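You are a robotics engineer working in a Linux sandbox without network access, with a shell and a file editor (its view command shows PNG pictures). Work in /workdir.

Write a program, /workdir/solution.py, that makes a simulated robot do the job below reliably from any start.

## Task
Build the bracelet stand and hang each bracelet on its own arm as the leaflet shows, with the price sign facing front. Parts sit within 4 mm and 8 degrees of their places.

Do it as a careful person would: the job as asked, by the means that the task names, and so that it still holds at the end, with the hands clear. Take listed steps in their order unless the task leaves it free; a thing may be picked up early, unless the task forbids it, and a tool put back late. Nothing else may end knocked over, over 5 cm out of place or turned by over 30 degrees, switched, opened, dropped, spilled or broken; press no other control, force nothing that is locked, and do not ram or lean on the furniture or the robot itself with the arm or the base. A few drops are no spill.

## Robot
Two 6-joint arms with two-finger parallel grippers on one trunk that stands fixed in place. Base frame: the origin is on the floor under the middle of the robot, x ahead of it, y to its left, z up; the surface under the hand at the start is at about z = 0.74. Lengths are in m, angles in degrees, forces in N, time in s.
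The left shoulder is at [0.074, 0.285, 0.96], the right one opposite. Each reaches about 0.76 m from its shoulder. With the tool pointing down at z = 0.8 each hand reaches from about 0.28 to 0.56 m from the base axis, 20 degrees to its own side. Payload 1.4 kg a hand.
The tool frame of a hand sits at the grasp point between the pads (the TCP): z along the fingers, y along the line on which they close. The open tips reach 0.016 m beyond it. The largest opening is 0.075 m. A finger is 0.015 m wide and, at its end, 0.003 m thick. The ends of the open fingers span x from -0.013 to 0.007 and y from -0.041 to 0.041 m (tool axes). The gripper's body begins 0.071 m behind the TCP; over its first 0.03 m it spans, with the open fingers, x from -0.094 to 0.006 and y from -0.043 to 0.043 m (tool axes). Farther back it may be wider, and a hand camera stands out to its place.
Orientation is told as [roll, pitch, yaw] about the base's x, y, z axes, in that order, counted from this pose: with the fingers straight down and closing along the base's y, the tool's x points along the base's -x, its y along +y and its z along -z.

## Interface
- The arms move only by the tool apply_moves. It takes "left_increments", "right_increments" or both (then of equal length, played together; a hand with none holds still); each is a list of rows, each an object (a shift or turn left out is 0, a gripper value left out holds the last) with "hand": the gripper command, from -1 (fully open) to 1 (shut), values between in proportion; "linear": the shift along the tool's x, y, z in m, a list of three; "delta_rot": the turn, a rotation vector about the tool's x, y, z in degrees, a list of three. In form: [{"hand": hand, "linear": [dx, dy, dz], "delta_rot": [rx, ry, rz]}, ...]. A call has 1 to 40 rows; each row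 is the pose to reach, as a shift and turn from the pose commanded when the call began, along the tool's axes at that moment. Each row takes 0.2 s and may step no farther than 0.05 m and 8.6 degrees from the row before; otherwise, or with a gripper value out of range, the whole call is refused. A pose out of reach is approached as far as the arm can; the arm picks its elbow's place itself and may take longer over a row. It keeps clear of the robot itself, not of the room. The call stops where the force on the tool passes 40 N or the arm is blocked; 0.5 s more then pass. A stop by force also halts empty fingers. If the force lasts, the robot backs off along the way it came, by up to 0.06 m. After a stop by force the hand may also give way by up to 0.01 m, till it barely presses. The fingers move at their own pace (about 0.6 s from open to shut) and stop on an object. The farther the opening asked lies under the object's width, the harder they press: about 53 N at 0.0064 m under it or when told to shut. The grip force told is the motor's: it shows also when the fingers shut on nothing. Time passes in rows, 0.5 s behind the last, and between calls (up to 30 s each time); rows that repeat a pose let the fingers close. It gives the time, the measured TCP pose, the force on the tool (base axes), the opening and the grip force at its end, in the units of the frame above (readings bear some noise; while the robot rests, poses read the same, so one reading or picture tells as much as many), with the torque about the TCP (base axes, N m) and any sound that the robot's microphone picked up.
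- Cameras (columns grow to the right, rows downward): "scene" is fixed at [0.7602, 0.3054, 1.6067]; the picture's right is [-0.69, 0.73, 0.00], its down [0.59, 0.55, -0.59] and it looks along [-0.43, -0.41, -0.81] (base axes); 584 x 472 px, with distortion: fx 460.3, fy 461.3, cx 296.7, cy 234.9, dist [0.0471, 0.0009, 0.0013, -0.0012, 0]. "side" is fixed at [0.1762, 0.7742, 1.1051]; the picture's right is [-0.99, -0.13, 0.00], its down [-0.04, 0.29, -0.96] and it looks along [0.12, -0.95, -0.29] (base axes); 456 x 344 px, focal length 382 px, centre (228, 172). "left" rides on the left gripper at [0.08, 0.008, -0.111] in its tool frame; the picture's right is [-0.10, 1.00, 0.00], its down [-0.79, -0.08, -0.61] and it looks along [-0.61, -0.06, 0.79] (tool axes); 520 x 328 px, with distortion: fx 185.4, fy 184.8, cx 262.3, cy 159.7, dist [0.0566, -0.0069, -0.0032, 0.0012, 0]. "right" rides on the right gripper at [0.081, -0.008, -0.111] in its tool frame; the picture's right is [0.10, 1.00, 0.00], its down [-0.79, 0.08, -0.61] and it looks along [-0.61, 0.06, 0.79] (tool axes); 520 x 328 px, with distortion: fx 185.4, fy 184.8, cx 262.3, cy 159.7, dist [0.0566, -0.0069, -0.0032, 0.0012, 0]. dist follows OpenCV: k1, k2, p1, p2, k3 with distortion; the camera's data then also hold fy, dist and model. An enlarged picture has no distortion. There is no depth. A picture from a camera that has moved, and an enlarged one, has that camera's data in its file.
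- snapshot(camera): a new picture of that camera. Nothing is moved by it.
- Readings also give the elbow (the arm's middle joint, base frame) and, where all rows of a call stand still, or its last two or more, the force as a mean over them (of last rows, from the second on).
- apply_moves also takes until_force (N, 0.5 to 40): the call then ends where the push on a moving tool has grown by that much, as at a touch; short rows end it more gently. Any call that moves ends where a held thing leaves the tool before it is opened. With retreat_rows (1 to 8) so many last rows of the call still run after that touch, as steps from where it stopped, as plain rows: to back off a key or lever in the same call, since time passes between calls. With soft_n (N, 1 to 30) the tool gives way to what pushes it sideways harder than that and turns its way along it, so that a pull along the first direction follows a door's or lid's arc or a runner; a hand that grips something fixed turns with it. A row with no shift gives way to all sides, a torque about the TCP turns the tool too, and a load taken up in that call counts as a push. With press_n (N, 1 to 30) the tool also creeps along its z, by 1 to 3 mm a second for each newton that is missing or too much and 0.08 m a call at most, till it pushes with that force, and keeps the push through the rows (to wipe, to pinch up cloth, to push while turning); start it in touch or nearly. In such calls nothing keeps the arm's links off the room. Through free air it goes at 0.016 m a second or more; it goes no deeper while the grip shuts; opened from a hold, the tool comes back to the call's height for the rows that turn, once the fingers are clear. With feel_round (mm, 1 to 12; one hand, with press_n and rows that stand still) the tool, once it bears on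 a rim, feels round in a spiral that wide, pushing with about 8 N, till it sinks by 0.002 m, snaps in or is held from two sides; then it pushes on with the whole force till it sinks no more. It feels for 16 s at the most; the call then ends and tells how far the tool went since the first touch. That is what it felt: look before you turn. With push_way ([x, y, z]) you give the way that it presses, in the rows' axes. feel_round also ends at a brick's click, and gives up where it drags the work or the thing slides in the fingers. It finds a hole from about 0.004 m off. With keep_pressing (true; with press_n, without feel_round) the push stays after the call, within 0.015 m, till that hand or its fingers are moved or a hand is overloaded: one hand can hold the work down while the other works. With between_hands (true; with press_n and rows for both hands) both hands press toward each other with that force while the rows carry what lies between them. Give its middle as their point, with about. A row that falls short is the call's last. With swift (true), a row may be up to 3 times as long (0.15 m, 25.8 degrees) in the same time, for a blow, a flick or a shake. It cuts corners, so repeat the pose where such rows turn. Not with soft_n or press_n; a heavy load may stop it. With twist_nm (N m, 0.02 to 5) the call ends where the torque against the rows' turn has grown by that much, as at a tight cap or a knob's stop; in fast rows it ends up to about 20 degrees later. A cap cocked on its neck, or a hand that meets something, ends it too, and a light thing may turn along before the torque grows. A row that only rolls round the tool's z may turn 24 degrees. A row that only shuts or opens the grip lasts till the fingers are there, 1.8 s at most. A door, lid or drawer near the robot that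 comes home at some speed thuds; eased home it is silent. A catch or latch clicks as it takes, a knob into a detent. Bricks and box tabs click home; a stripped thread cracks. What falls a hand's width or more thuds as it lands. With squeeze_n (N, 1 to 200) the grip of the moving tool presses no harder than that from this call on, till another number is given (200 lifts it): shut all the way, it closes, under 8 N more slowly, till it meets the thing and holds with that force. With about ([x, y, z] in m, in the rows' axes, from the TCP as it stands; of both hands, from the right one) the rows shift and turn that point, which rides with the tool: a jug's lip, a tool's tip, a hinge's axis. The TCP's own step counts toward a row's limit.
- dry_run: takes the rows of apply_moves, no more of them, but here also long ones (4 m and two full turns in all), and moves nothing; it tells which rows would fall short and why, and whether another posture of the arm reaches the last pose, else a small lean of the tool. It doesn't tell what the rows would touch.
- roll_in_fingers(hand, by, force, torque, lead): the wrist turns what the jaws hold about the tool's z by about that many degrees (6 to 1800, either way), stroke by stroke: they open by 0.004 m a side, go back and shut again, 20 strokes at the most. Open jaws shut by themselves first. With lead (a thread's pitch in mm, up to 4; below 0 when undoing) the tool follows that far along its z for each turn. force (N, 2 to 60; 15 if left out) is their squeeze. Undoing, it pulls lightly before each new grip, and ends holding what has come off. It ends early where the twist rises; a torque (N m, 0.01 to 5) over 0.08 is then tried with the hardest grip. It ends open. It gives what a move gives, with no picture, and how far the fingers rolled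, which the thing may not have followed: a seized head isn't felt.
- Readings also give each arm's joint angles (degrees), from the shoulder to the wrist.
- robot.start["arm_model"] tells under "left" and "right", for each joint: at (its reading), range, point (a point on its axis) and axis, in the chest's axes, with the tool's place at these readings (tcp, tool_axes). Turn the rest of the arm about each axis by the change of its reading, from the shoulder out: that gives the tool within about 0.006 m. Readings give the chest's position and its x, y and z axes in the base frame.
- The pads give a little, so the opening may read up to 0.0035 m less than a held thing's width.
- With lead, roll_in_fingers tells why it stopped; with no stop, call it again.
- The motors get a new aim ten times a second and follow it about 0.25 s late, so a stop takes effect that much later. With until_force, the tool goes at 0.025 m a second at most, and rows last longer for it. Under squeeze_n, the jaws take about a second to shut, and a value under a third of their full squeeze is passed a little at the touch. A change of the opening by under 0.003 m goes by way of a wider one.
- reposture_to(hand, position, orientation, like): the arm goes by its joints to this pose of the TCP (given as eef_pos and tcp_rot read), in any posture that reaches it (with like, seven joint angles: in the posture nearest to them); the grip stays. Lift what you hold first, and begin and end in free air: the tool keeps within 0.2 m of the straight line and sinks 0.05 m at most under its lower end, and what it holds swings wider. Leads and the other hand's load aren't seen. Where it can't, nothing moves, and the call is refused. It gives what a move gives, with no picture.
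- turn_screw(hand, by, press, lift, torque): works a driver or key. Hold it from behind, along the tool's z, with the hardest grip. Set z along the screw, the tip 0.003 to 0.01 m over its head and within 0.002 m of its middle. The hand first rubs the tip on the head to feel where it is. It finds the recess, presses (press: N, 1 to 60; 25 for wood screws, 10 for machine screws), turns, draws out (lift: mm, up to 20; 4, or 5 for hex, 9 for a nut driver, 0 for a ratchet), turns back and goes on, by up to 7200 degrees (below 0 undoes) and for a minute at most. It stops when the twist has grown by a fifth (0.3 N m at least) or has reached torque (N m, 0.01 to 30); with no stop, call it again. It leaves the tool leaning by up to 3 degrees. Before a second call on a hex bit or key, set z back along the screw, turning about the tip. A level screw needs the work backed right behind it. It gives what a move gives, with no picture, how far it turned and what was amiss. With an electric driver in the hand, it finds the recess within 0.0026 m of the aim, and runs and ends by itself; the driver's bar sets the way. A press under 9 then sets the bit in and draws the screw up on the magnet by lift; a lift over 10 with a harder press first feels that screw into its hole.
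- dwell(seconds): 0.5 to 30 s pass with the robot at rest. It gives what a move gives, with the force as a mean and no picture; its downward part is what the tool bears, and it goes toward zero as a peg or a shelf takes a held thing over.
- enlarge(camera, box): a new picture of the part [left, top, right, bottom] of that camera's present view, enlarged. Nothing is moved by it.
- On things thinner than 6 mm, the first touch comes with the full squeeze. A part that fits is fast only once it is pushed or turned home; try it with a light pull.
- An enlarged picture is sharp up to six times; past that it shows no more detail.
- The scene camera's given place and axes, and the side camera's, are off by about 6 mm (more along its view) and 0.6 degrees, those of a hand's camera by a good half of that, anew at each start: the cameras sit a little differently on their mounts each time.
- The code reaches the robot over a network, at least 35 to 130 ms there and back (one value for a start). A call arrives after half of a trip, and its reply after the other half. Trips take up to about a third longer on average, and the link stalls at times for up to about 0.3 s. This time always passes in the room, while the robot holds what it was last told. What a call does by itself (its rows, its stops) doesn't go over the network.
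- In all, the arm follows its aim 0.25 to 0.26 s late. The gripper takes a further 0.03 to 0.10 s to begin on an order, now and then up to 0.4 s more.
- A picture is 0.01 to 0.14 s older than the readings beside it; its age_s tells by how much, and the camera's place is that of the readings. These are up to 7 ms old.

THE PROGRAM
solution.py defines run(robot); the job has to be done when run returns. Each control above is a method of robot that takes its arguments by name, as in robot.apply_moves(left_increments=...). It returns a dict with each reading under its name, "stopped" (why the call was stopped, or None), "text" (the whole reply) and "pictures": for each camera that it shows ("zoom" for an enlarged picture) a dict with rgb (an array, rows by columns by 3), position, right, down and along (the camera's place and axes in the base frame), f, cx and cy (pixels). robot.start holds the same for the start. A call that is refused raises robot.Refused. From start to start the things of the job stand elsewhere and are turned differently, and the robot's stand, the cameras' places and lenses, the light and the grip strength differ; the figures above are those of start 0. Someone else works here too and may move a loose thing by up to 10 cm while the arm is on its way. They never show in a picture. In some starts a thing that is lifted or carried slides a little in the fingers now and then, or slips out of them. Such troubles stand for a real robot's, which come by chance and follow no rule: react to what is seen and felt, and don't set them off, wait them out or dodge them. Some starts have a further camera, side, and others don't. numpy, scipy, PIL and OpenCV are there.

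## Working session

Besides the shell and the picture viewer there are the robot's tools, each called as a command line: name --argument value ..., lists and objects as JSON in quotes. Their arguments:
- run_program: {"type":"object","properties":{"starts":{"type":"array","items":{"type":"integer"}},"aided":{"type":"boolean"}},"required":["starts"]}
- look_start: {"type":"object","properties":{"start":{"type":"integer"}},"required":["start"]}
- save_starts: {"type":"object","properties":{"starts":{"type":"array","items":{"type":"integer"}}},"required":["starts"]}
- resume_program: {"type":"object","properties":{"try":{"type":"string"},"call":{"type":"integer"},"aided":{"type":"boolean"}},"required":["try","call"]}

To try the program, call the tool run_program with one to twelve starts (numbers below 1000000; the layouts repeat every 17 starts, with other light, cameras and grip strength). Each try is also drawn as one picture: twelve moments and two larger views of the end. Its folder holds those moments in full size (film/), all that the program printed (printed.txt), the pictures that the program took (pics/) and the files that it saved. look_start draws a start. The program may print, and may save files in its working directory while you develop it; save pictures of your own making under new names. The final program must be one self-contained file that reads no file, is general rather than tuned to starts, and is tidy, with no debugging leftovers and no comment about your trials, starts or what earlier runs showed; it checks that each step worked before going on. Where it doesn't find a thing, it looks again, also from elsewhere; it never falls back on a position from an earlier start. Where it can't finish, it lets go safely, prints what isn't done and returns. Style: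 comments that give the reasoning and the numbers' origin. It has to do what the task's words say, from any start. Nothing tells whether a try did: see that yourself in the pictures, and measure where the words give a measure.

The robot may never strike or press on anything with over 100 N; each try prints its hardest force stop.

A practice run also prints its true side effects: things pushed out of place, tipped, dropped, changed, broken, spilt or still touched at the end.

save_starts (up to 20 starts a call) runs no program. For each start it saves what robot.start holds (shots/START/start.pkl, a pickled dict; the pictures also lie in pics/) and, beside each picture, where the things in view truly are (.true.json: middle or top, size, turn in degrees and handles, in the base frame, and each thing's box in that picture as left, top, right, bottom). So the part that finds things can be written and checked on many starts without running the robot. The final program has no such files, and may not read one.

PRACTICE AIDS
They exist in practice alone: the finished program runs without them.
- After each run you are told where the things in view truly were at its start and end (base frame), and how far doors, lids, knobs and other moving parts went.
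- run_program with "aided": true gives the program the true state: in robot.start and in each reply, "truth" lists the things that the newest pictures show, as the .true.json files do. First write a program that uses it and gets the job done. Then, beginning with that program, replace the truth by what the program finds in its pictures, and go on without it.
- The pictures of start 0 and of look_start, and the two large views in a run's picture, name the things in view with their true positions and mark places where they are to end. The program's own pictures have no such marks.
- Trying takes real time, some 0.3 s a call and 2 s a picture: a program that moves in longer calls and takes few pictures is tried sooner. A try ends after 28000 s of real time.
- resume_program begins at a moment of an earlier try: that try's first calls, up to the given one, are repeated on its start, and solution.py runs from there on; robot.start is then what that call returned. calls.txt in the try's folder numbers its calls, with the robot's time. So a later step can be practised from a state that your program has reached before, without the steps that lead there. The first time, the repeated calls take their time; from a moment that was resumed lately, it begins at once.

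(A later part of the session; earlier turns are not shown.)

```bash
cd /workdir; cat src/c_world.py
```

```text
# ------------------------------------------------------------------------------------ what is where

class Node:
    """A pose that the filter estimates, relative to a parent node or to the robot's base."""

    def __init__(self, world, local, covariance, parent=None):
        self.world, self.local, self.parent = world, local, parent
        self.index = world.enter(self, covariance)

    @property
    def pose(self):
        return self.local if self.parent is None else self.parent.pose @ self.local

    def jacobian(self):
        """How the state's errors move this node, as a twist in the base frame."""
        J = self.world.zeros() if self.parent is None else self.parent.jacobian()
        J[:, self.index] += adjoint(self.pose)
        return J

    def correct(self, step):
        self.local = self.local @ from_twist(step[self.index])

    def loosen(self, covariance):
        self.world.P[self.index, self.index] += covariance

    def attach(self, parent):
        """Lets the node ride on another parent from now on, keeping all that is known of its pose."""
        pose, J = self.pose, self.jacobian()
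        if parent is not None:
            J -= parent.jacobian()
        self.world.replace(self.index, adjoint(inv(pose)) @ J)
        self.parent, self.local = parent, pose if parent is None else inv(parent.pose) @ pose

    def put(self, local, covariance, parent=None):
        """Forgets the pose and starts anew from this one."""
        self.world.replace(self.index, self.world.zeros())
        self.parent, self.local = parent, local
        self.loosen(covariance)

    def relative(self, other):
        """Jacobian of this node's pose against another's, in this node's axes."""
        return adjoint(inv(self.pose)) @ (self.jacobian() - other.jacobian())


class Body(Node):
    """A thing on the table."""

    def __init__(self, world, kind, local, covariance, parent=None):
        super().__init__(world, local, covariance, parent)
        self.kind, self.shape = kind, SHAPES[kind]
        world.bodies.append(self)


class Fingertip:
    """A finger as a thing to be seen: matching it ties the hand's camera to the pads."""
    shape, kind = SHAPES["fingertip"], "fingertip"

    def __init__(self, arm, sign):
        self.arm, self.sign = arm, sign

    @property
    def pose(self):
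        return self.arm.pose @ np.diag([1.0, self.sign, 1, 1]) @ at(y=self.arm.opening / 2)

    def relative(self, other):
        mirror = np.diag([1.0, self.sign, 1, self.sign, 1, self.sign])
        frame = self.arm.pose @ at(y=self.sign * self.arm.opening / 2)
        return mirror @ adjoint(inv(frame)) @ (self.arm.jacobian() - other.jacobian())


class Arm:
    """An arm as the filter sees it: true joint = reading + constant bias + wander - backlash."""
    # Standard deviations and backlash in degrees, from pictures of a fixed thing in many postures.
    BIAS = np.array([0.7, 1.3, 1.0, 2.0, 1.5, 2.5])
    WANDER = np.array([0.2, 0.25, 0.25, 0.35, 0.3, 0.25])
    BACKLASH = np.array([0.15, 0.04, 0.06, 0.17, 0.16, 0.18])

    def __init__(self, world, name, reading):
        self.world, self.name, self.side = world, name, SIDES[name]
        self.bias, self.wander, self.heading = np.zeros(6), np.zeros(6), np.zeros(6)
        self.index = world.enter(self, np.diag(np.radians(np.r_[self.BIAS, self.WANDER]) ** 2))
        self.wander_index = slice(self.index.start + 6, self.index.stop)
        self.q = inverse(self.side, self.read_pose(reading))
        self.seen_q, self.seen_heading = self.q, np.full(6, 3.0)
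        self.read(reading)
        self.held = None

    def read_pose(self, reading):
        roll, pitch, yaw = reading[self.name + "_tcp_rot"]
        return at(*reading[self.name + "_eef_pos"]) @ rz(yaw) @ ry(pitch) @ rx(roll) @ DOWN

    def read(self, reading):
        q = inverse(self.side, self.read_pose(reading))
        if not np.isnan(q).any():
            self.follow(q)
        self.opening = reading[self.name + "_grip_width"]
        self.grip_force = reading[self.name + "_grip_force"]
        self.wrench = np.r_[reading[self.name + "_wrist_force"], reading[self.name + "_moment"]]
        self.pose = forward(self.side, self.angles)

    def follow(self, q):
        self.heading = np.clip(self.heading + (q - self.q) / 0.17, -1, 1)
        self.q = q

    @property
    def error(self):
        return self.bias + self.wander - self.BACKLASH * self.heading

    def age(self):
        """Forgets as much of the wander as the arm's travel since the last picture warrants."""
        keep = np.exp(-0.5 * (norm(self.q - self.seen_q) / 30) ** 2)
        fresh = self.WANDER ** 2 * (1 - keep ** 2) + (0.3 * self.BACKLASH * (self.heading - self.seen_heading)) ** 2
        P, i = self.world.P, self.wander_index
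        P[i] *= keep
        P[:, i] *= keep
        P[i, i] += np.diag(fresh + 0.004 ** 2) * np.radians(1) ** 2
        self.wander = self.wander * keep
        self.seen_q, self.seen_heading = self.q, self.heading
        self.pose = forward(self.side, self.angles)

    def jacobian(self):
        J = self.world.zeros()
        J[:, self.index] = np.tile(jacobian(self.side, self.angles), 2)
        return J

    def correct(self, step):
        step = np.degrees(step[self.index])
        self.bias, self.wander = self.bias + step[:6], self.wander + step[6:]
        self.pose = forward(self.side, self.angles)

    @property
    def angles(self):
        return self.q + self.error

    def balls(self):
        return arm_balls(self.side, self.angles, self.opening)


def camera_pose(picture):
    T = at(*picture["position"])
    u, _, v = np.linalg.svd(np.array([picture["right"], picture["down"], picture["along"]]).T)
    T[:3, :3] = u @ v
    return T


class World:
    """The Kalman filter over all nodes."""
    SIZE = 480

    def __init__(self, robot):
        self.robot, start = robot, robot.start
        self.P, self.owners = np.zeros((self.SIZE, self.SIZE)), [None] * self.SIZE
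        self.bodies, self.views = [], []
        self.arms = [Hand(self, name, start) for name in SIDES]
        self.cameras, self.lenses = {}, start["pictures"]
        # The mounts' errors are those that the robot's description gives, largest along the view.
        for name, picture in start["pictures"].items():
            arm = next((a for a in self.arms if a.name == name), None)
            self.cameras[name] = (
                Node(self, camera_pose(picture), spread([0.006, 0.006, 0.012], 0.6)) if arm is None else
                Node(self, inv(arm.read_pose(start)) @ camera_pose(picture), spread([0.003, 0.003, 0.005], 0.4), arm))

    def call(self, control, **arguments):
        reply = getattr(self.robot, control)(**arguments)
        for arm in self.arms:
            if arm.name + "_eef_pos" in reply:
                arm.read(reply)
        return reply

    def zeros(self):
        return np.zeros((6, self.SIZE))

    def enter(self, owner, covariance):
        n = len(covariance)
        first = next(i for i in range(0, self.SIZE, 6) if not any(self.owners[i:i + n]))
        index = slice(first, first + n)
        self.owners[index] = [owner] * n
        self.P[index, index] = covariance
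        return index

    def remove(self, node):
        for body in self.bodies:
            if body.parent is node:
                body.attach(node.parent)
        for group in (self.bodies, self.views):
            if node in group:
                group.remove(node)
        self.replace(node.index, self.zeros())
        self.owners[node.index] = [None] * 6

    def replace(self, index, J):
        """Makes the errors at index equal to J times the present errors."""
        rows = J @ self.P
        self.P[index], self.P[:, index] = rows, rows.T
        self.P[index, index] = rows @ J.T

    def update(self, A, S, solution, H):
        """Takes in a fit of the quantities A @ state, which had the prior S and gained the information H."""
        PA = self.P @ A.T
        step = PA @ np.linalg.solve(S, solution)
        self.P -= PA @ np.linalg.solve(np.eye(len(S)) + H @ S, H) @ PA.T
        self.P = (self.P + self.P.T) / 2
        for owner in dict.fromkeys(self.owners):
            if owner is not None:
                owner.correct(step)

    def constrain(self, node, other, local, covariance):
        """Takes in that a node has about this pose in the frame of another."""
        A = node.relative(other)
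        S, H = A @ self.P @ A.T + 1e-14 * np.eye(6), np.linalg.inv(covariance)
        miss = to_twist(inv(node.pose) @ other.pose @ local)
        self.update(A, S, S @ np.linalg.solve(S + covariance, miss), H)

    def snapshot(self):
        return self.P.copy(), [(owner, dict(vars(owner))) for owner in dict.fromkeys(self.owners) if owner]

    def restore(self, snapshot):
        self.P = snapshot[0].copy()
        for owner, state in snapshot[1]:
            vars(owner).update(state)

    def doubt(self, node, other):
        """Covariance of a node's pose against another's."""
        A = node.relative(other)
        return A @ self.P @ A.T


# ------------------------------------------------------------------------------------------ pictures

class View(Node):
    """An undistorted picture. Its pose stays in the filter, so it can serve for things found later."""

    def __init__(self, world, name, picture):
        for arm in world.arms:
            arm.age()
        camera = world.cameras[name]
        super().__init__(world, EYE, np.zeros((6, 6)), camera)
        self.attach(None)
        self.name, self.matched = name, {}
        self.rgb, self.f = np.ascontiguousarray(picture["rgb"]), picture["f"]
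        self.centre = np.array([picture["cx"], picture["cy"]])
        self.size = np.array(self.rgb.shape[1::-1])
        # The arms as they stood, in the camera's frame; another arm's place is known less well.
        to_camera, self.blinds, balls = inv(self.pose), [], []
        for arm in world.arms:
            own = camera.parent is arm
            self.blinds += [(SHAPES["finger"], to_camera @ Fingertip(arm, sign).pose, 0.0012 if own else 0.003)
                            for sign in (1, -1)] + [(SHAPES["palm"], to_camera @ arm.pose, 0.003)]
            if not own:
                balls.append(np.c_[apply(to_camera, arm.balls()), RADII][:PALM.start + 7])
        self.blinds.append((SHAPES["trunk"], to_camera, 0.006))
        self.balls = np.vstack(balls)
        world.views.append(self)

    def pixels(self, points):
        return points[..., :2] / np.maximum(points[..., 2:], 1e-3) * self.f + self.centre

    def shows(self, points, things, robot=True):
        """Whether points in the camera's frame are in the picture, with no (shape, pose, grow) before them."""
        u = self.pixels(points)
        index = np.flatnonzero((points[:, 2] > 0.02) & (u > 3).all(1) & (u < self.size - 4).all(1))
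        if robot:
            index = index[~behind_balls(points[index], np.zeros(3), self.balls[:, :3], self.balls[:, 3])]
        for shape, T, grow in things + self.blinds * robot:
            back = inv(T)
            index = index[~shape.hides(apply(back, points[index]), back[:3, 3], grow)]
        shown = np.zeros(len(points), bool)
        shown[index] = True
        return shown

    def trace(self, shape, T, things, robot=True):
        """Points 4 pixels apart on a shape's visible edges: in its frame, in the picture, and their normals."""
        edges = shape.outline(inv(T)[:3, 3])
        seen = apply(T, edges)
        depths = np.maximum(seen[:, :2, 2], 0.03).prod(1)
        lengths = norm(np.cross(seen[:, 0], seen[:, 1]), axis=1) / depths * self.f / 4
        ends = np.cumsum(lengths)
        marks = np.arange(0.5, ends[-1])
        i = np.searchsorted(ends, marks)
        points = edges[i, 1] + ((ends[i] - marks) / lengths[i])[:, None] * (edges[i, 0] - edges[i, 1])
        shown = self.shows(apply(T, points), things + [(shape, T, -2e-4)], robot)
        points, i = points[shown], i[shown]
        u = self.pixels(apply(T, points))
        along = self.pixels(apply(T, points + 1e-3 * (edges[i, 1] - edges[i, 0]))) - u
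        normals = along[:, ::-1] * [-1, 1] / (norm(along, axis=1)[:, None] + 1e-12)
        outward = (normals * (u - self.pixels(seen[i, 2]))).sum(1, keepdims=True) > 0
        return points, u, np.where(outward, normals, -normals)

    def edges_near(self, u, normals, reach, dark):
        """Offsets and weights of the five strongest edges along each normal; if dark, only out of black."""
        steps = np.arange(-reach - 2, reach + 2.1, 0.5)
        across = u[:, None] + steps[:, None] * normals[:, None]
        along = (normals[:, ::-1] * [-1, 1])[:, None]
        profile = sum(cv2.remap(self.rgb, (across + k * along).astype(np.float32), None, cv2.INTER_LINEAR,
                                borderMode=cv2.BORDER_REPLICATE).astype(np.float32) for k in (-1.3, 0, 1.3))
        profile = np.log(profile / 3 + 20)
        slope = 2 * gaussian_filter1d(profile, 1.4, axis=1, order=1, mode="nearest")
        g = norm(slope, axis=2)
        if dark:
            g *= (slope.sum(2) > 0) & (np.roll(profile[..., 0], 6, 1) < np.log(125))
        peaks = np.where((g[:, 1:-1] > g[:, :-2]) & (g[:, 1:-1] >= g[:, 2:]), g[:, 1:-1], 0)
        rows, i = np.arange(len(g))[:, None], np.argsort(-peaks, 1)[:, :5]
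        a, b, c = g[rows, i], g[rows, i + 1], g[rows, i + 2]
        strength = peaks[rows, i] ** 2
        # Wood grain and noise stay under some 5 % a pixel.
        return steps[i + 1] + 0.25 * np.clip((a - c) / (a - 2 * b + c - 1e-9), -2, 2), strength / (strength + 0.06 ** 2)

    @cached_property
    def clear(self):
        """Mask of the pixels that the robot leaves free, and the table's points under every third pixel."""
        u = np.stack(np.meshgrid(*[np.arange(1, n, 3) for n in self.size]), -1)
        rays = np.c_[(u.reshape(-1, 2) - self.centre) / self.f, np.ones(u.size // 2)]
        points = rays * np.clip((TABLE - self.pose[2, 3]) / np.minimum(rays @ self.pose[2, :3], -1e-3), 0, 2)[:, None]
        return self.shows(points, []).reshape(u.shape[:2]), apply(self.pose, points).reshape(*u.shape[:2], 3)

    @cached_property
    def paints(self):
        """For each paint, how likely each pixel shows it (0 to 255)."""
        free, ground = self.clear
        levels = np.log(cv2.GaussianBlur(self.rgb, (0, 0), 0.6).astype(np.float32) + 8)
        # Most of the work area is bare table, whose colour tells the exposure and the cast.
        work = free & (abs(ground[..., 0] - 0.5) < 0.19) & (abs(ground[..., 1] + 0.05) < 0.6)
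        sample = levels[1::3, 1::3][work if work.sum() > 50 else free]
        redness = sample[:, 0] - sample[:, 1]
        yellow = (redness < 0.33) & (sample[:, 1] - sample[:, 2] > 0.17) & (sample[:, 1] > np.median(sample[:, 1]) - 0.1)
        levels -= np.median(sample[yellow] if yellow.sum() > 20 else sample, 0)
        light, red, blue = levels.mean(2), levels[..., 0] - levels[..., 1], levels[..., 2] - levels[..., 1]
        odds = {}
        for paint, l, r, b, r_slope, b_slope, *sigmas in PAINTS:
            sl, sr, sb = (1.25 * x + 0.006 for x in sigmas)
            d = light - l
            far = (d / sl) ** 2 + ((red - r - r_slope * d) / sr) ** 2 + ((blue - b - b_slope * d) / sb) ** 2
            odds[paint] = odds.get(paint, 0) + (1 + far / 5) ** -4 / (sl * sr * sb)
        total = sum(odds.values()) + 0.3
        return {paint: (255 * p / total).astype(np.uint8) for paint, p in odds.items()}

    def covers(self, body):
        """Mask of the pixels that a body covers, a little widened."""
        mask = np.zeros(self.rgb.shape[:2], np.uint8)
        for piece in (p for solid in body.shape.solids for p in solid.pieces):
            corners = apply(inv(self.pose) @ body.pose, piece)
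            if corners[:, 2].min() > 0.02:
                cv2.fillConvexPoly(mask, cv2.convexHull(self.pixels(corners).round().astype(np.int32)), 1)
        return cv2.dilate(mask, np.ones((5, 5), np.uint8)) > 0


# Colours against the table's, as logarithms, measured under many lights: brightness, red over green,
# blue over green, how the last two change with brightness, and the three standard deviations.
PAINTS = [("table", 0.00, 0.00, 0.00, -0.12, 0.20, 0.11, 0.02, 0.04),
          ("wood", -0.84, 0.30, -0.22, -0.18, 0.34, 0.32, 0.04, 0.07),
          ("wood", -0.38, 0.23, -0.05, -0.18, 0.35, 0.17, 0.03, 0.05),
          ("linen", 0.12, -0.08, 0.20, -0.14, 0.19, 0.18, 0.02, 0.03),
          ("tray", -0.44, 0.11, -0.03, -0.17, 0.29, 0.28, 0.03, 0.07),
          ("dark", -0.72, 0.09, 0.14, -0.17, 0.40, 0.25, 0.03, 0.06),
          ("pink", -0.30, 0.32, 0.38, -0.16, 0.21, 0.28, 0.06, 0.11),
          ("orange", -0.65, 0.33, -0.59, -0.16, 0.52, 0.32, 0.05, 0.21),
          ("green", -0.73, -0.59, -0.26, -0.03, 0.34, 0.27, 0.20, 0.07),
          ("blue", -0.73, -0.30, 0.94, -0.16, -0.04, 0.30, 0.12, 0.16),
          ("red", -0.87, 0.78, 0.09, -0.39, 0.31, 0.34, 0.19, 0.12),
          ("black", -1.25, 0.01, 0.17, -0.14, 0.14, 0.40, 0.07, 0.15)]


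class Match:
    """Fits the poses of some bodies to the edges in one view, within what the filter allows.

    Each body has seven unknowns: its twist against the camera, and by how many pixels its outline is
    too wide. The last keeps blur and rounded corners from being read as a change of distance.
    support is the share of each outline that lies on an edge, length its number of points.
    """

    def __init__(self, view, bodies, tries=1, enough=0.88):
        world = view.world
        self.view, self.bodies = view, bodies
        to_camera = inv(view.pose)
        self.poses = [to_camera @ b.pose for b in bodies]
        self.others = [(b.shape, to_camera @ b.pose, 0.0015) for b in world.bodies if b not in bodies]
        self.A = np.vstack([np.vstack([b.relative(view), np.zeros(world.SIZE)]) for b in bodies])
        # No shape is true to better than some 0.1 mm (a finger's slopes to some degrees), and no picture
        # to better than a part of a pixel.
        noise = []
        for body, T in zip(bodies, self.poses):
            pixel = norm(T[:3, 3]) / view.f
            shift = 1e-4 + 0.15 * pixel
            tilt = 0.04 if isinstance(body, Fingertip) else shift / body.shape.radius
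            noise += [shift] * 3 + [tilt] * 3 + [0.3 + 1.2e-4 / pixel]
        self.S = self.A @ world.P @ self.A.T + np.diag(noise) ** 2
        self.prior = np.linalg.inv(self.S)
        best = None
        # A fit from afar may catch on the wrong edges, so a poor one is tried again from other guesses.
        for attempt in range(tries):
            self.x = np.linalg.cholesky(self.S) @ RANDOM.normal(size=len(self.S)) * (attempt > 0)
            self.support, self.length, self.blur = np.zeros(len(bodies)), np.zeros(len(bodies), int), 0
            for narrow in (0.5 if attempt else 1, 0.25, 0):
                self.sweep(narrow)
            merit = self.score - 0.003 * self.x @ self.prior @ self.x
            if best is None or merit > best[0]:
                best = merit, self.x, self.H, self.support, self.length
            if best[0] > enough or self.blur < 1.5:
                break
        _, self.x, self.H, self.support, self.length = best

    @property
    def score(self):
        return self.support @ self.length / (self.length.sum() + 4)

    def moved(self, k):
        return self.poses[k] @ from_twist(self.x[7 * k:7 * k + 6])

    def slopes(self, T, points, normals):
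        """Pixels of the points, and how a twist and a widening move them along their normals."""
        c = apply(T, points)
        g = (np.c_[normals, -(normals * c[:, :2]).sum(1) / c[:, 2]] * self.view.f / c[:, 2:]) @ T[:3, :3]
        return self.view.pixels(c), np.c_[g, np.cross(points, g), np.ones(len(g))]

    def sweep(self, narrow):
        """Finds the edges near the present outlines and settles on them, from coarse to fine."""
        view, found = self.view, {}
        things = [(b.shape, self.moved(k), -2e-4) for k, b in enumerate(self.bodies)]
        for k, body in enumerate(self.bodies):
            T, block, tip = things[k][1], slice(7 * k, 7 * k + 7), isinstance(body, Fingertip)
            points, u, normals = view.trace(body.shape, T, self.others + things[:k] + things[k + 1:], not tip)
            keep = points[:, 2] > -0.012 if tip else np.ones(len(points), bool)
            self.length[k], self.support[k] = keep.sum(), 0
            if keep.sum() >= 8:
                points, u, normals = points[keep], u[keep], normals[keep]
                J = self.slopes(T, points, normals)[1]
                sigma = np.clip(narrow * np.sqrt(((J @ self.S[block, block]) * J).sum(1).mean()), 1.0, 14)
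                found[k] = (points, u, normals, sigma, *view.edges_near(u, normals, int(2.5 * sigma) + 1, tip))
                self.blur = max(self.blur, sigma)
        for share in np.linspace(1, 0, 6):
            self.H, pull = 0 * self.S, np.zeros(len(self.S))
            for k, (points, u, normals, sigma, offsets, weights) in found.items():
                block, width = slice(7 * k, 7 * k + 7), max(0.7, 1.3 * sigma * 0.35 ** (1 - share))
                now, J = self.slopes(self.moved(k), points, normals)
                misses = offsets - (((now - u) * normals).sum(1) + self.x[7 * k + 6])[:, None]
                w = weights * np.exp(-0.5 * (misses / width) ** 2)
                total = w.sum(1)
                trust = total / (total + 0.3)
                self.support[k] = (trust > 0.35).mean()
                # Neighbouring points err alike, so each counts as less sharp than it is.
                Jw = J.T * trust / (1.5 * width) ** 2
                self.H[block, block], pull[block] = Jw @ J, Jw @ ((w * misses).sum(1) / (total + 1e-9))
            self.x = self.x + np.linalg.solve(self.H + self.prior, pull - self.prior @ self.x)

    def commit(self):
        self.view.world.update(self.A, self.S, self.x, self.H)
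        self.view.matched = {**self.view.matched, **dict(zip(self.bodies, zip(self.support, self.length)))}
```

```bash
cd /workdir; cat src/d_finding.py src/e_moving.py
```

```text
# ------------------------------------------------------------------------------------- finding things

GRID = 0.004
WORK_AREA = (0.12, 0.96, -0.76, 0.64)
FIXTURES = ("leaflet", "carton")


class Evidence:
    """How well some views agree that a place holds a paint that no known thing accounts for."""

    def __init__(self, views, area, without=None):
        self.xs, self.ys = np.arange(*area[:2], GRID), np.arange(*area[2:], GRID)
        self.views, self.layers, self.images = views, {}, {}
        self.slim = without is not None and without.shape.draw is not None
        self.covers = [[(b, v.covers(b)) for b in v.world.bodies if b is not without] for v in views]

    def image(self, k, paint):
        """Two channels: the paint's likelihood times the pixel's weight, and that weight."""
        if (k, paint) not in self.images:
            view = self.views[k]
            p = view.paints[paint]
            weight = cv2.resize(view.clear[0].astype(np.uint8) * 255, None, fx=3, fy=3, interpolation=cv2.INTER_NEAREST)
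            weight = np.pad(weight, (0, 2))[:p.shape[0], :p.shape[1]]
            for body, mask in self.covers[k]:
                alike = any(s.paint == paint for s in body.shape.solids)
                weight[mask] = 0 if alike else np.minimum(weight[mask], p[mask])
            self.images[k, paint] = np.dstack([cv2.multiply(p, weight, scale=1 / 255), weight])
        return self.images[k, paint]

    def layer(self, paint, z):
        z = round(z / 0.005) * 0.005
        if (paint, z) not in self.layers:
            total = np.zeros((len(self.ys), len(self.xs), 2), np.float32)
            cells = np.array([[GRID, 0, self.xs[0]], [0, GRID, self.ys[0]], [0, 0, z], [0, 0, 1]])
            for k, view in enumerate(self.views):
                to_camera = inv(view.pose)[:3] @ cells
                lens = np.array([[view.f, 0, view.centre[0]], [0, view.f, view.centre[1]], [0, 0, 1]])
                seen = cv2.warpPerspective(self.image(k, paint), lens @ to_camera, total.shape[1::-1],
                                           flags=cv2.INTER_LINEAR | cv2.WARP_INVERSE_MAP)
                depth = to_camera[2, 0] * np.arange(len(self.xs)) + to_camera[2, 1] * np.arange(len(self.ys))[:, None]
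                total += seen * (depth + to_camera[2, 2] > 0.03)[..., None]
            layer = total[..., 0] / (total[..., 1] + 180)
            # No part is 5 cm thick, so a broad patch of its colour is wall or floor.
            self.layers[paint, z] = cv2.morphologyEx(layer, cv2.MORPH_TOPHAT, np.ones((13, 13))) if self.slim else layer
        return self.layers[paint, z]

    def score(self, shape, pose):
        places = apply(pose, [p for _, p in shape.spots])
        i = np.clip(np.searchsorted(self.xs, places[:, 0] - GRID / 2), 0, len(self.xs) - 1)
        j = np.clip(np.searchsorted(self.ys, places[:, 1] - GRID / 2), 0, len(self.ys) - 1)
        return np.mean([self.layer(paint, z)[row, column]
                        for (paint, _), z, row, column in zip(shape.spots, places[:, 2], j, i)])

    def candidates(self, shape, rest, count, swing=180):
        """The best (score, pose) for a shape in a resting pose, over all places and headings."""
        spots = apply(rest, [p for _, p in shape.spots])
        pad = int(abs(spots[:, :2]).max() * 1.5 / GRID) + 1
        layers = [np.pad(self.layer(paint, z), pad) for (paint, _), z in zip(shape.spots, spots[:, 2])]
        rows, columns = len(self.ys), len(self.xs)
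        best, heading = np.zeros((rows, columns)), np.zeros((rows, columns))
        for yaw in np.arange(-swing, swing, np.clip(2 * GRID / shape.radius * 57, 4, 12) // 2 * 2):
            steps = pad + np.round(apply(rz(yaw), spots)[:, :2] / GRID).astype(int)
            score = sum(layer[j:j + rows, i:i + columns] for layer, (i, j) in zip(layers, steps)) / len(layers)
            heading[score > best] = yaw
            best = np.maximum(best, score)
        peaks = np.argwhere((best == maximum_filter(best, max(7, int(shape.radius / GRID / 3)))) & (best > 0.15))
        found = [(best[j, i], at(self.xs[i], self.ys[j]) @ rz(heading[j, i]) @ rest) for j, i in peaks]
        return sorted(found, key=lambda c: -c[0])[:count]


def resting(pose, shift, degrees, rock=0.2):
    """Covariance, in its own axes, of a thing that lies on a level surface."""
    A = adjoint(inv(at(*pose[:3, 3])) @ pose)
    return A.T @ spread([shift, shift, 0.0003], [rock, rock, degrees]) @ A


def in_sight(view, body):
    """Roughly how many pixels of the body's outline a view could show."""
    spots = apply(inv(view.pose) @ body.pose, [p for _, p in body.shape.spots])
    return view.shows(spots, []).mean() * body.shape.radius * view.f / norm(spots.mean(0))


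def confirm(body, views, most=5, tries=4):
    """Fits a body in the views that show it best; gives the share of its outlines that lie on edges."""
    ranked = sorted(((in_sight(v, body), v) for v in views if body not in v.matched), key=lambda r: -r[0])
    found = total = 0
    for size, view in ranked[:most]:
        if size > 3:
            match = Match(view, [body], tries)
            found, total = found + match.support[0] * match.length[0], total + match.length[0]
            if match.support[0] > 0.6:
                match.commit()
    return found / (total + 8)


def best_guess(body, views, guesses, most=4, tries=4):
    """Puts the body at the best of some (colour score, pose, covariance, parent); gives its edge support."""
    world = body.world
    before, best = world.snapshot(), (0, 0, None)
    for colour, *guess in guesses:
        if colour + 1 > best[0]:
            body.put(*guess)
            for view in views:
                view.matched = {b: m for b, m in view.matched.items() if b is not body}
            support = confirm(body, views, most, tries)
            if colour + support > best[0]:
                best = colour + support, support, world.snapshot()
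            world.restore(before)
    if best[2] is not None:
        world.restore(best[2])
    return best[1]


def guesses_for(body, evidence, rests, count=3):
    """Likely places of a body, best first: (colour score, pose, covariance, parent)."""
    kind, shape, guesses = body.kind, body.shape, []
    rack = next((b for b in body.world.bodies if b.kind == "rack"), None)
    for seat in RACK_SEATS.get(kind, ()) if rack else ():
        if all(norm(b.pose[:3, 3] - (rack.pose @ seat)[:3, 3]) > 0.01 for b in body.world.bodies if b is not body):
            # The sign has play in its slot, and the cone may face any way.
            guesses.append((evidence.score(shape, rack.pose @ seat) + 0.15, seat,
                            spread(0.0005, [2.0 if kind == "sign" else 0.4, 0.4, 0.7]), rack))
    if kind in FIXTURES:
        # These face the robot. Their colours are those of the wall and the table, so only edges tell.
        return [(score / 3, pose, spread([0.015, 0.03, 0.0003], [0.2, 0.2, 4]), None)
                for score, pose in evidence.candidates(shape, rests[0], 10, 16)]
    for rest in rests:
        for score, pose in evidence.candidates(shape, rest, count):
            # Colours alone tell neither an end from the other nor the turn of so slim a thing as a post.
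            upright = kind in POSTS and abs(pose[2, 2]) > 0.9
            for yaw in (0, 30, 60) if upright else (0, 180) if kind in ("base", "rack") else (0,):
                turned = at(*apply(pose, [shape.middle])[0]) @ rz(yaw) @ at(*-apply(pose, [shape.middle])[0]) @ pose
                covariance = resting(turned, 0.003 + shape.radius / 16, 12 if upright else 4)
                if kind in BRACELETS:
                    covariance += spread(0.0007, [2, 6, 0])
                guesses.append((score, turned, covariance, None))
    return sorted(guesses, key=lambda g: -g[0])


# --------------------------------------------------------------------------------------------- moving

class Trouble(Exception):
    """A step did not work. The job looks at how things stand and tries again."""


class Balls:
    """Part of an arm as an obstacle for the other."""

    def __init__(self, centres, radii):
        self.centres, self.radii, self.middle = centres, radii, centres.mean(0)
        self.radius = (norm(centres - self.middle, axis=1) + radii).max()

    def distance(self, points):
        return (cdist(points, self.centres) - self.radii).min(1)

    def hides(self, points, eye, grow):
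        return behind_balls(points, eye, self.centres, self.radii + grow)


class Hand(Arm):
    """An arm under command. All poses and joint angles given to it are true ones, not readings."""
    # A joint stands still till its aim leads it by this many degrees, as found by small steps to and fro.
    FRICTION, SAG = np.array([0.42, 1.1, 1.0, 1.15, 0.75, 0.85]), np.array([0, -0.15, -0.25, -0.15, 0, 0])
    # Under a smaller lead it creeps, by that lead in so many seconds.
    CREEP = np.array([25, 200, 40, 100, 20, 40])
    # N m for each degree of lead.
    STIFFNESS = np.array([1.4, 1.4, 1.4, 0.17, 0.17, 0.17])
    # How far the hand moves for each degree of a joint, roughly.
    LEVER = np.radians([0.5, 0.5, 0.45, 0.27, 0.2, 0.12])

    def __init__(self, world, name, reading):
        super().__init__(world, name, reading)
        self.command = self.read_pose(reading)
        self.leads = np.array([-self.FRICTION, self.FRICTION]) + self.SAG

    @property
    def other(self):
        return next(arm for arm in self.world.arms if arm is not self)

    def play(self, poses, grip=None, **options):
        """Commands these poses, a row each, with more rows where a step is over the robot's limits."""
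        steps = [self.command]
        for pose in poses:
            last, twist = steps[-1], to_twist(inv(steps[-1]) @ pose)
            n = int(max(norm(twist[:3]) / 0.048, np.degrees(norm(twist[3:])) / 8.3)) + 1
            steps += [last @ from_twist(twist * i / n) for i in range(1, n + 1)]
        for first in range(1, len(steps), 40):
            twists = [to_twist(inv(self.command) @ pose) for pose in steps[first:first + 40]]
            rows = [{"linear": t[:3].tolist(), "delta_rot": np.degrees(t[3:]).tolist()} for t in twists]
            if grip is not None:
                rows[0]["hand"] = float(np.clip(1 - 2 * grip / FULL_OPEN, -1, 1))
            reply = self.world.call("apply_moves", **{self.name + "_increments": rows}, **options)
            self.command = self.command @ from_twist(twists[-1])
            fault = reply["stopped"] or next((key for key in reply if "out of reach" in key), None)
            if fault:
                self.resume()
                raise Trouble(f"{self.name} arm: {fault}")

    def resume(self):
        """After a stop the command is known no more; it is near where the arm has come to rest."""
        self.command = forward(self.side, self.q + self.leads.mean(0))

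    def grip(self, opening):
        self.play([self.command] * 2, opening)

    def drive(self, path, push=None, grip=None, relax=True):
        """Takes the joints through path, a row each, with their friction and backlash made up for.

        push holds a wrench (base axes, about the base's origin) for each row that the hand is to exert.
        """
        path = np.vstack([self.angles, path])
        # Each row aims ahead the way that its joint will go next. A joint with nowhere to go is let be.
        ways, way, farthest = np.zeros(path.shape), np.zeros(6), path[0]
        for k in range(len(path) - 1, -1, -1):
            ahead = path[k + 1:] - path[k]
            first = (abs(ahead) > 0.05).argmax(0) if len(ahead) else None
            ways[k] = 0 if first is None else np.sign(ahead[first, range(6)]) * (abs(ahead).max(0) > 0.05)
        for k in range(1, len(path)):
            ways[k] = np.where(ways[k], ways[k], ways[k - 1])
        headings = np.where(ways, ways, self.heading)
        readings = path - self.bias - self.wander + self.BACKLASH * headings
        middle, half = self.leads.mean(0), np.ptp(self.leads, axis=0) / 2
        aims = readings + middle + half * ways
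        if push is not None:
            aims[1:] += [jacobian(self.side, q).T @ w / self.STIFFNESS for q, w in zip(path[1:], push)]
        start, heading = self.q, self.heading
        # The joints get time to take up the slack and to arrive; then the lead is taken off, lest they creep.
        self.play(forward(self.side, np.vstack([aims[:1], aims, aims[-1:], aims[-1:]] + [readings[-1] + middle] * relax)), grip)
        end, self.q, self.heading = self.q, start, heading
        for share, q in zip(np.linspace(0, 1, len(readings))[1:], readings[1:]):
            self.follow(q + share * (end - readings[-1]))
        self.pose = forward(self.side, self.angles)
        if push is None:
            # The leads change with posture and load; a joint that has just slid shows its present one.
            for j in np.flatnonzero(abs(end - start) > 0.15):
                k = int(ways[-1, j] > 0)
                self.leads[k, j] += 0.3 * np.clip(aims[-1, j] - end[j] - self.leads[k, j], -0.8, 0.8) * abs(ways[-1, j])

    def creep(self, change):
        """Moves the joints by up to some tenths of a degree, with leads too small to break them loose."""
        lead = 0.75 * np.sign(change) * np.ptp(self.leads, axis=0) / 2
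        rows = np.minimum(change / (lead + 1e-9) * self.CREEP / 0.2, 38)
        on = np.arange(int(rows.max()) + 2)[:, None] < rows - 0.5
        gone = change * np.minimum(np.arange(len(on))[:, None], rows) * 0.2 * lead / (self.CREEP * change + 1e-12)
        self.play(forward(self.side, self.q + gone + self.leads.mean(0) + on * lead))

    def reach(self, poses):
        q = inverse(self.side, poses)
        if (headroom(q) < -2).any():
            raise Trouble(f"{self.name} arm: pose out of reach")
        return q

    def slide(self, pose, step=0.004, grip=None):
        """Moves straight to a pose."""
        self.drive(self.reach(line(self.pose, pose, step)), grip=grip)

    def settle(self, pose, within, point=EYE):
        """Slides to a pose and corrects till a point of the hand is that near to its place."""
        for _ in range(5):
            distance, angle = gap(self.pose @ point, pose @ point)
            if distance < within and angle < within * 1200:
                return
            self.slide(pose)

    def obstacles(self, *without):
        """Everything that this arm must not touch. The other arm's links are given 15 mm more."""
        centres = self.other.balls()
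        groups = (slice(0, 5), slice(5, PALM.start), PALM, FINGERS)
        return ([(SHAPES["trunk"], EYE)]
                + [(b.shape, b.pose) for b in self.world.bodies if b not in without and b is not self.held]
                + [(Balls(centres[g], RADII[g] + more), EYE) for g, more in zip(groups, (0.015, 0.015, 0.006, 0))])

    def room(self, q, obstacles, opening=None, loaded=True):
        """The least gap that the arm and its load keep in each of these postures."""
        points, radii = arm_balls(self.side, q, self.opening if opening is None else opening), RADII
        room = clearance(points, radii, obstacles)
        if loaded and self.held:
            balls = self.held.shape.balls
            load = apply(forward(self.side, q) @ self.held.local, balls[:, :3])
            own = norm(load[:, :, None] - points[:, None, :PALM.start - 4], axis=3) - radii[:PALM.start - 4]
            room = np.minimum(np.minimum(room, clearance(load, balls[:, 3], obstacles)), own.min((1, 2)) - 0.015)
        return room

    def between(self, a, b, step=0.008):
        return np.linspace(a, b, int(norm((b - a) * self.LEVER) / step) + 2)

    def route(self, goal, obstacles, opening, margin):
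        """Corners of a way to the goal that keeps a margin, or near its ends what these allow; else None."""
        ends = np.array([self.angles, goal])
        hands, spare = forward(self.side, ends), self.room(ends, obstacles, opening) - 0.001

        def free(a, b):
            q = self.between(a, b)
            distance, angle = gap(forward(self.side, q)[:, None], hands)
            need = np.minimum(spare + 12 * margin * (distance + angle / 600), margin).min(1)
            return all((self.room(q[k], obstacles, opening) >= need[k]).all() for k in (slice(0, None, 5), slice(None)))

        def onward(branch):
            pose = forward(self.side, branch[-1])
            size = choice([0.03, 0.08, 0.16])
            shift = size * (RANDOM.normal(0, 0.45, 3) + [0, 0, uniform()] - uniform() * pose[:3, 2])
            q = inverse(self.side, at(*shift) @ pose)
            return q + uniform() ** 2 * 3 * size * (ends.mean(0) - q + RANDOM.normal(0, 25, 6))

        if free(*ends):
            return list(ends)
        # Two trees grow from the ends, mostly upward and backward, till a straight way joins them.
        trees = [[[ends[0]]], [[ends[1]]]]
        for i in range(500):
            mine, theirs = trees[i % 2], trees[1 - i % 2]
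            branch = mine[RANDOM.integers(len(mine))]
            q = onward(branch)
            if headroom(q) > 0 and free(branch[-1], q):
                mine.append(branch + [q])
                nearest = min(theirs, key=lambda b: norm((b[-1] - q) * self.LEVER) * uniform(1, 2))
                if free(q, nearest[-1]):
                    corners = (mine[-1] + nearest[::-1])[::1 - 2 * (i % 2)]
                    way = [0]
                    while way[-1] < len(corners) - 1:
                        way.append(next(k for k in range(len(corners) - 1, way[-1], -1)
                                        if k == way[-1] + 1 or free(corners[way[-1]], corners[k])))
                    return [corners[k] for k in way]
        return None

    def travel(self, pose, grip=None, without=()):
        """Goes to a pose round all obstacles, the more slowly the nearer they are."""
        goal, obstacles = self.reach(pose), self.obstacles(*without)
        opening = self.opening if grip is None else grip
        corners = self.route(goal, obstacles, opening, 0.022) or self.route(goal, obstacles, opening, 0.008)
        if corners is None:
            raise Trouble(f"{self.name} arm: no free way")
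        q = np.vstack([self.between(a, b, 0.003)[1:] for a, b in zip(corners, corners[1:])])
        steps = norm(np.diff(np.vstack([corners[0], q]), axis=0) * self.LEVER, axis=1)
        gone = np.cumsum(steps)
        pace = np.clip(1.5 * self.room(q, obstacles, opening) - 0.005, 0.005, 0.025 if self.held else 0.04)
        pace = np.minimum(pace, 0.004 + 0.5 * np.minimum(gone, gone[-1] - gone))
        pace = (pace + 0.4 * abs(gone[:, None] - gone)).min(1)
        rows = np.cumsum(steps / pace)
        marks = np.linspace(0, rows[-1], int(rows[-1]) + 2)[1:]
        self.drive(np.array([np.interp(marks, rows, column) for column in q.T]).T, grip=grip)

    def park(self):
        pose = tool(0.2, 0.5 * self.side, 1.05, 50 * self.side, 15)
        if gap(self.pose, pose)[0] > 0.04:
            self.travel(pose)
```

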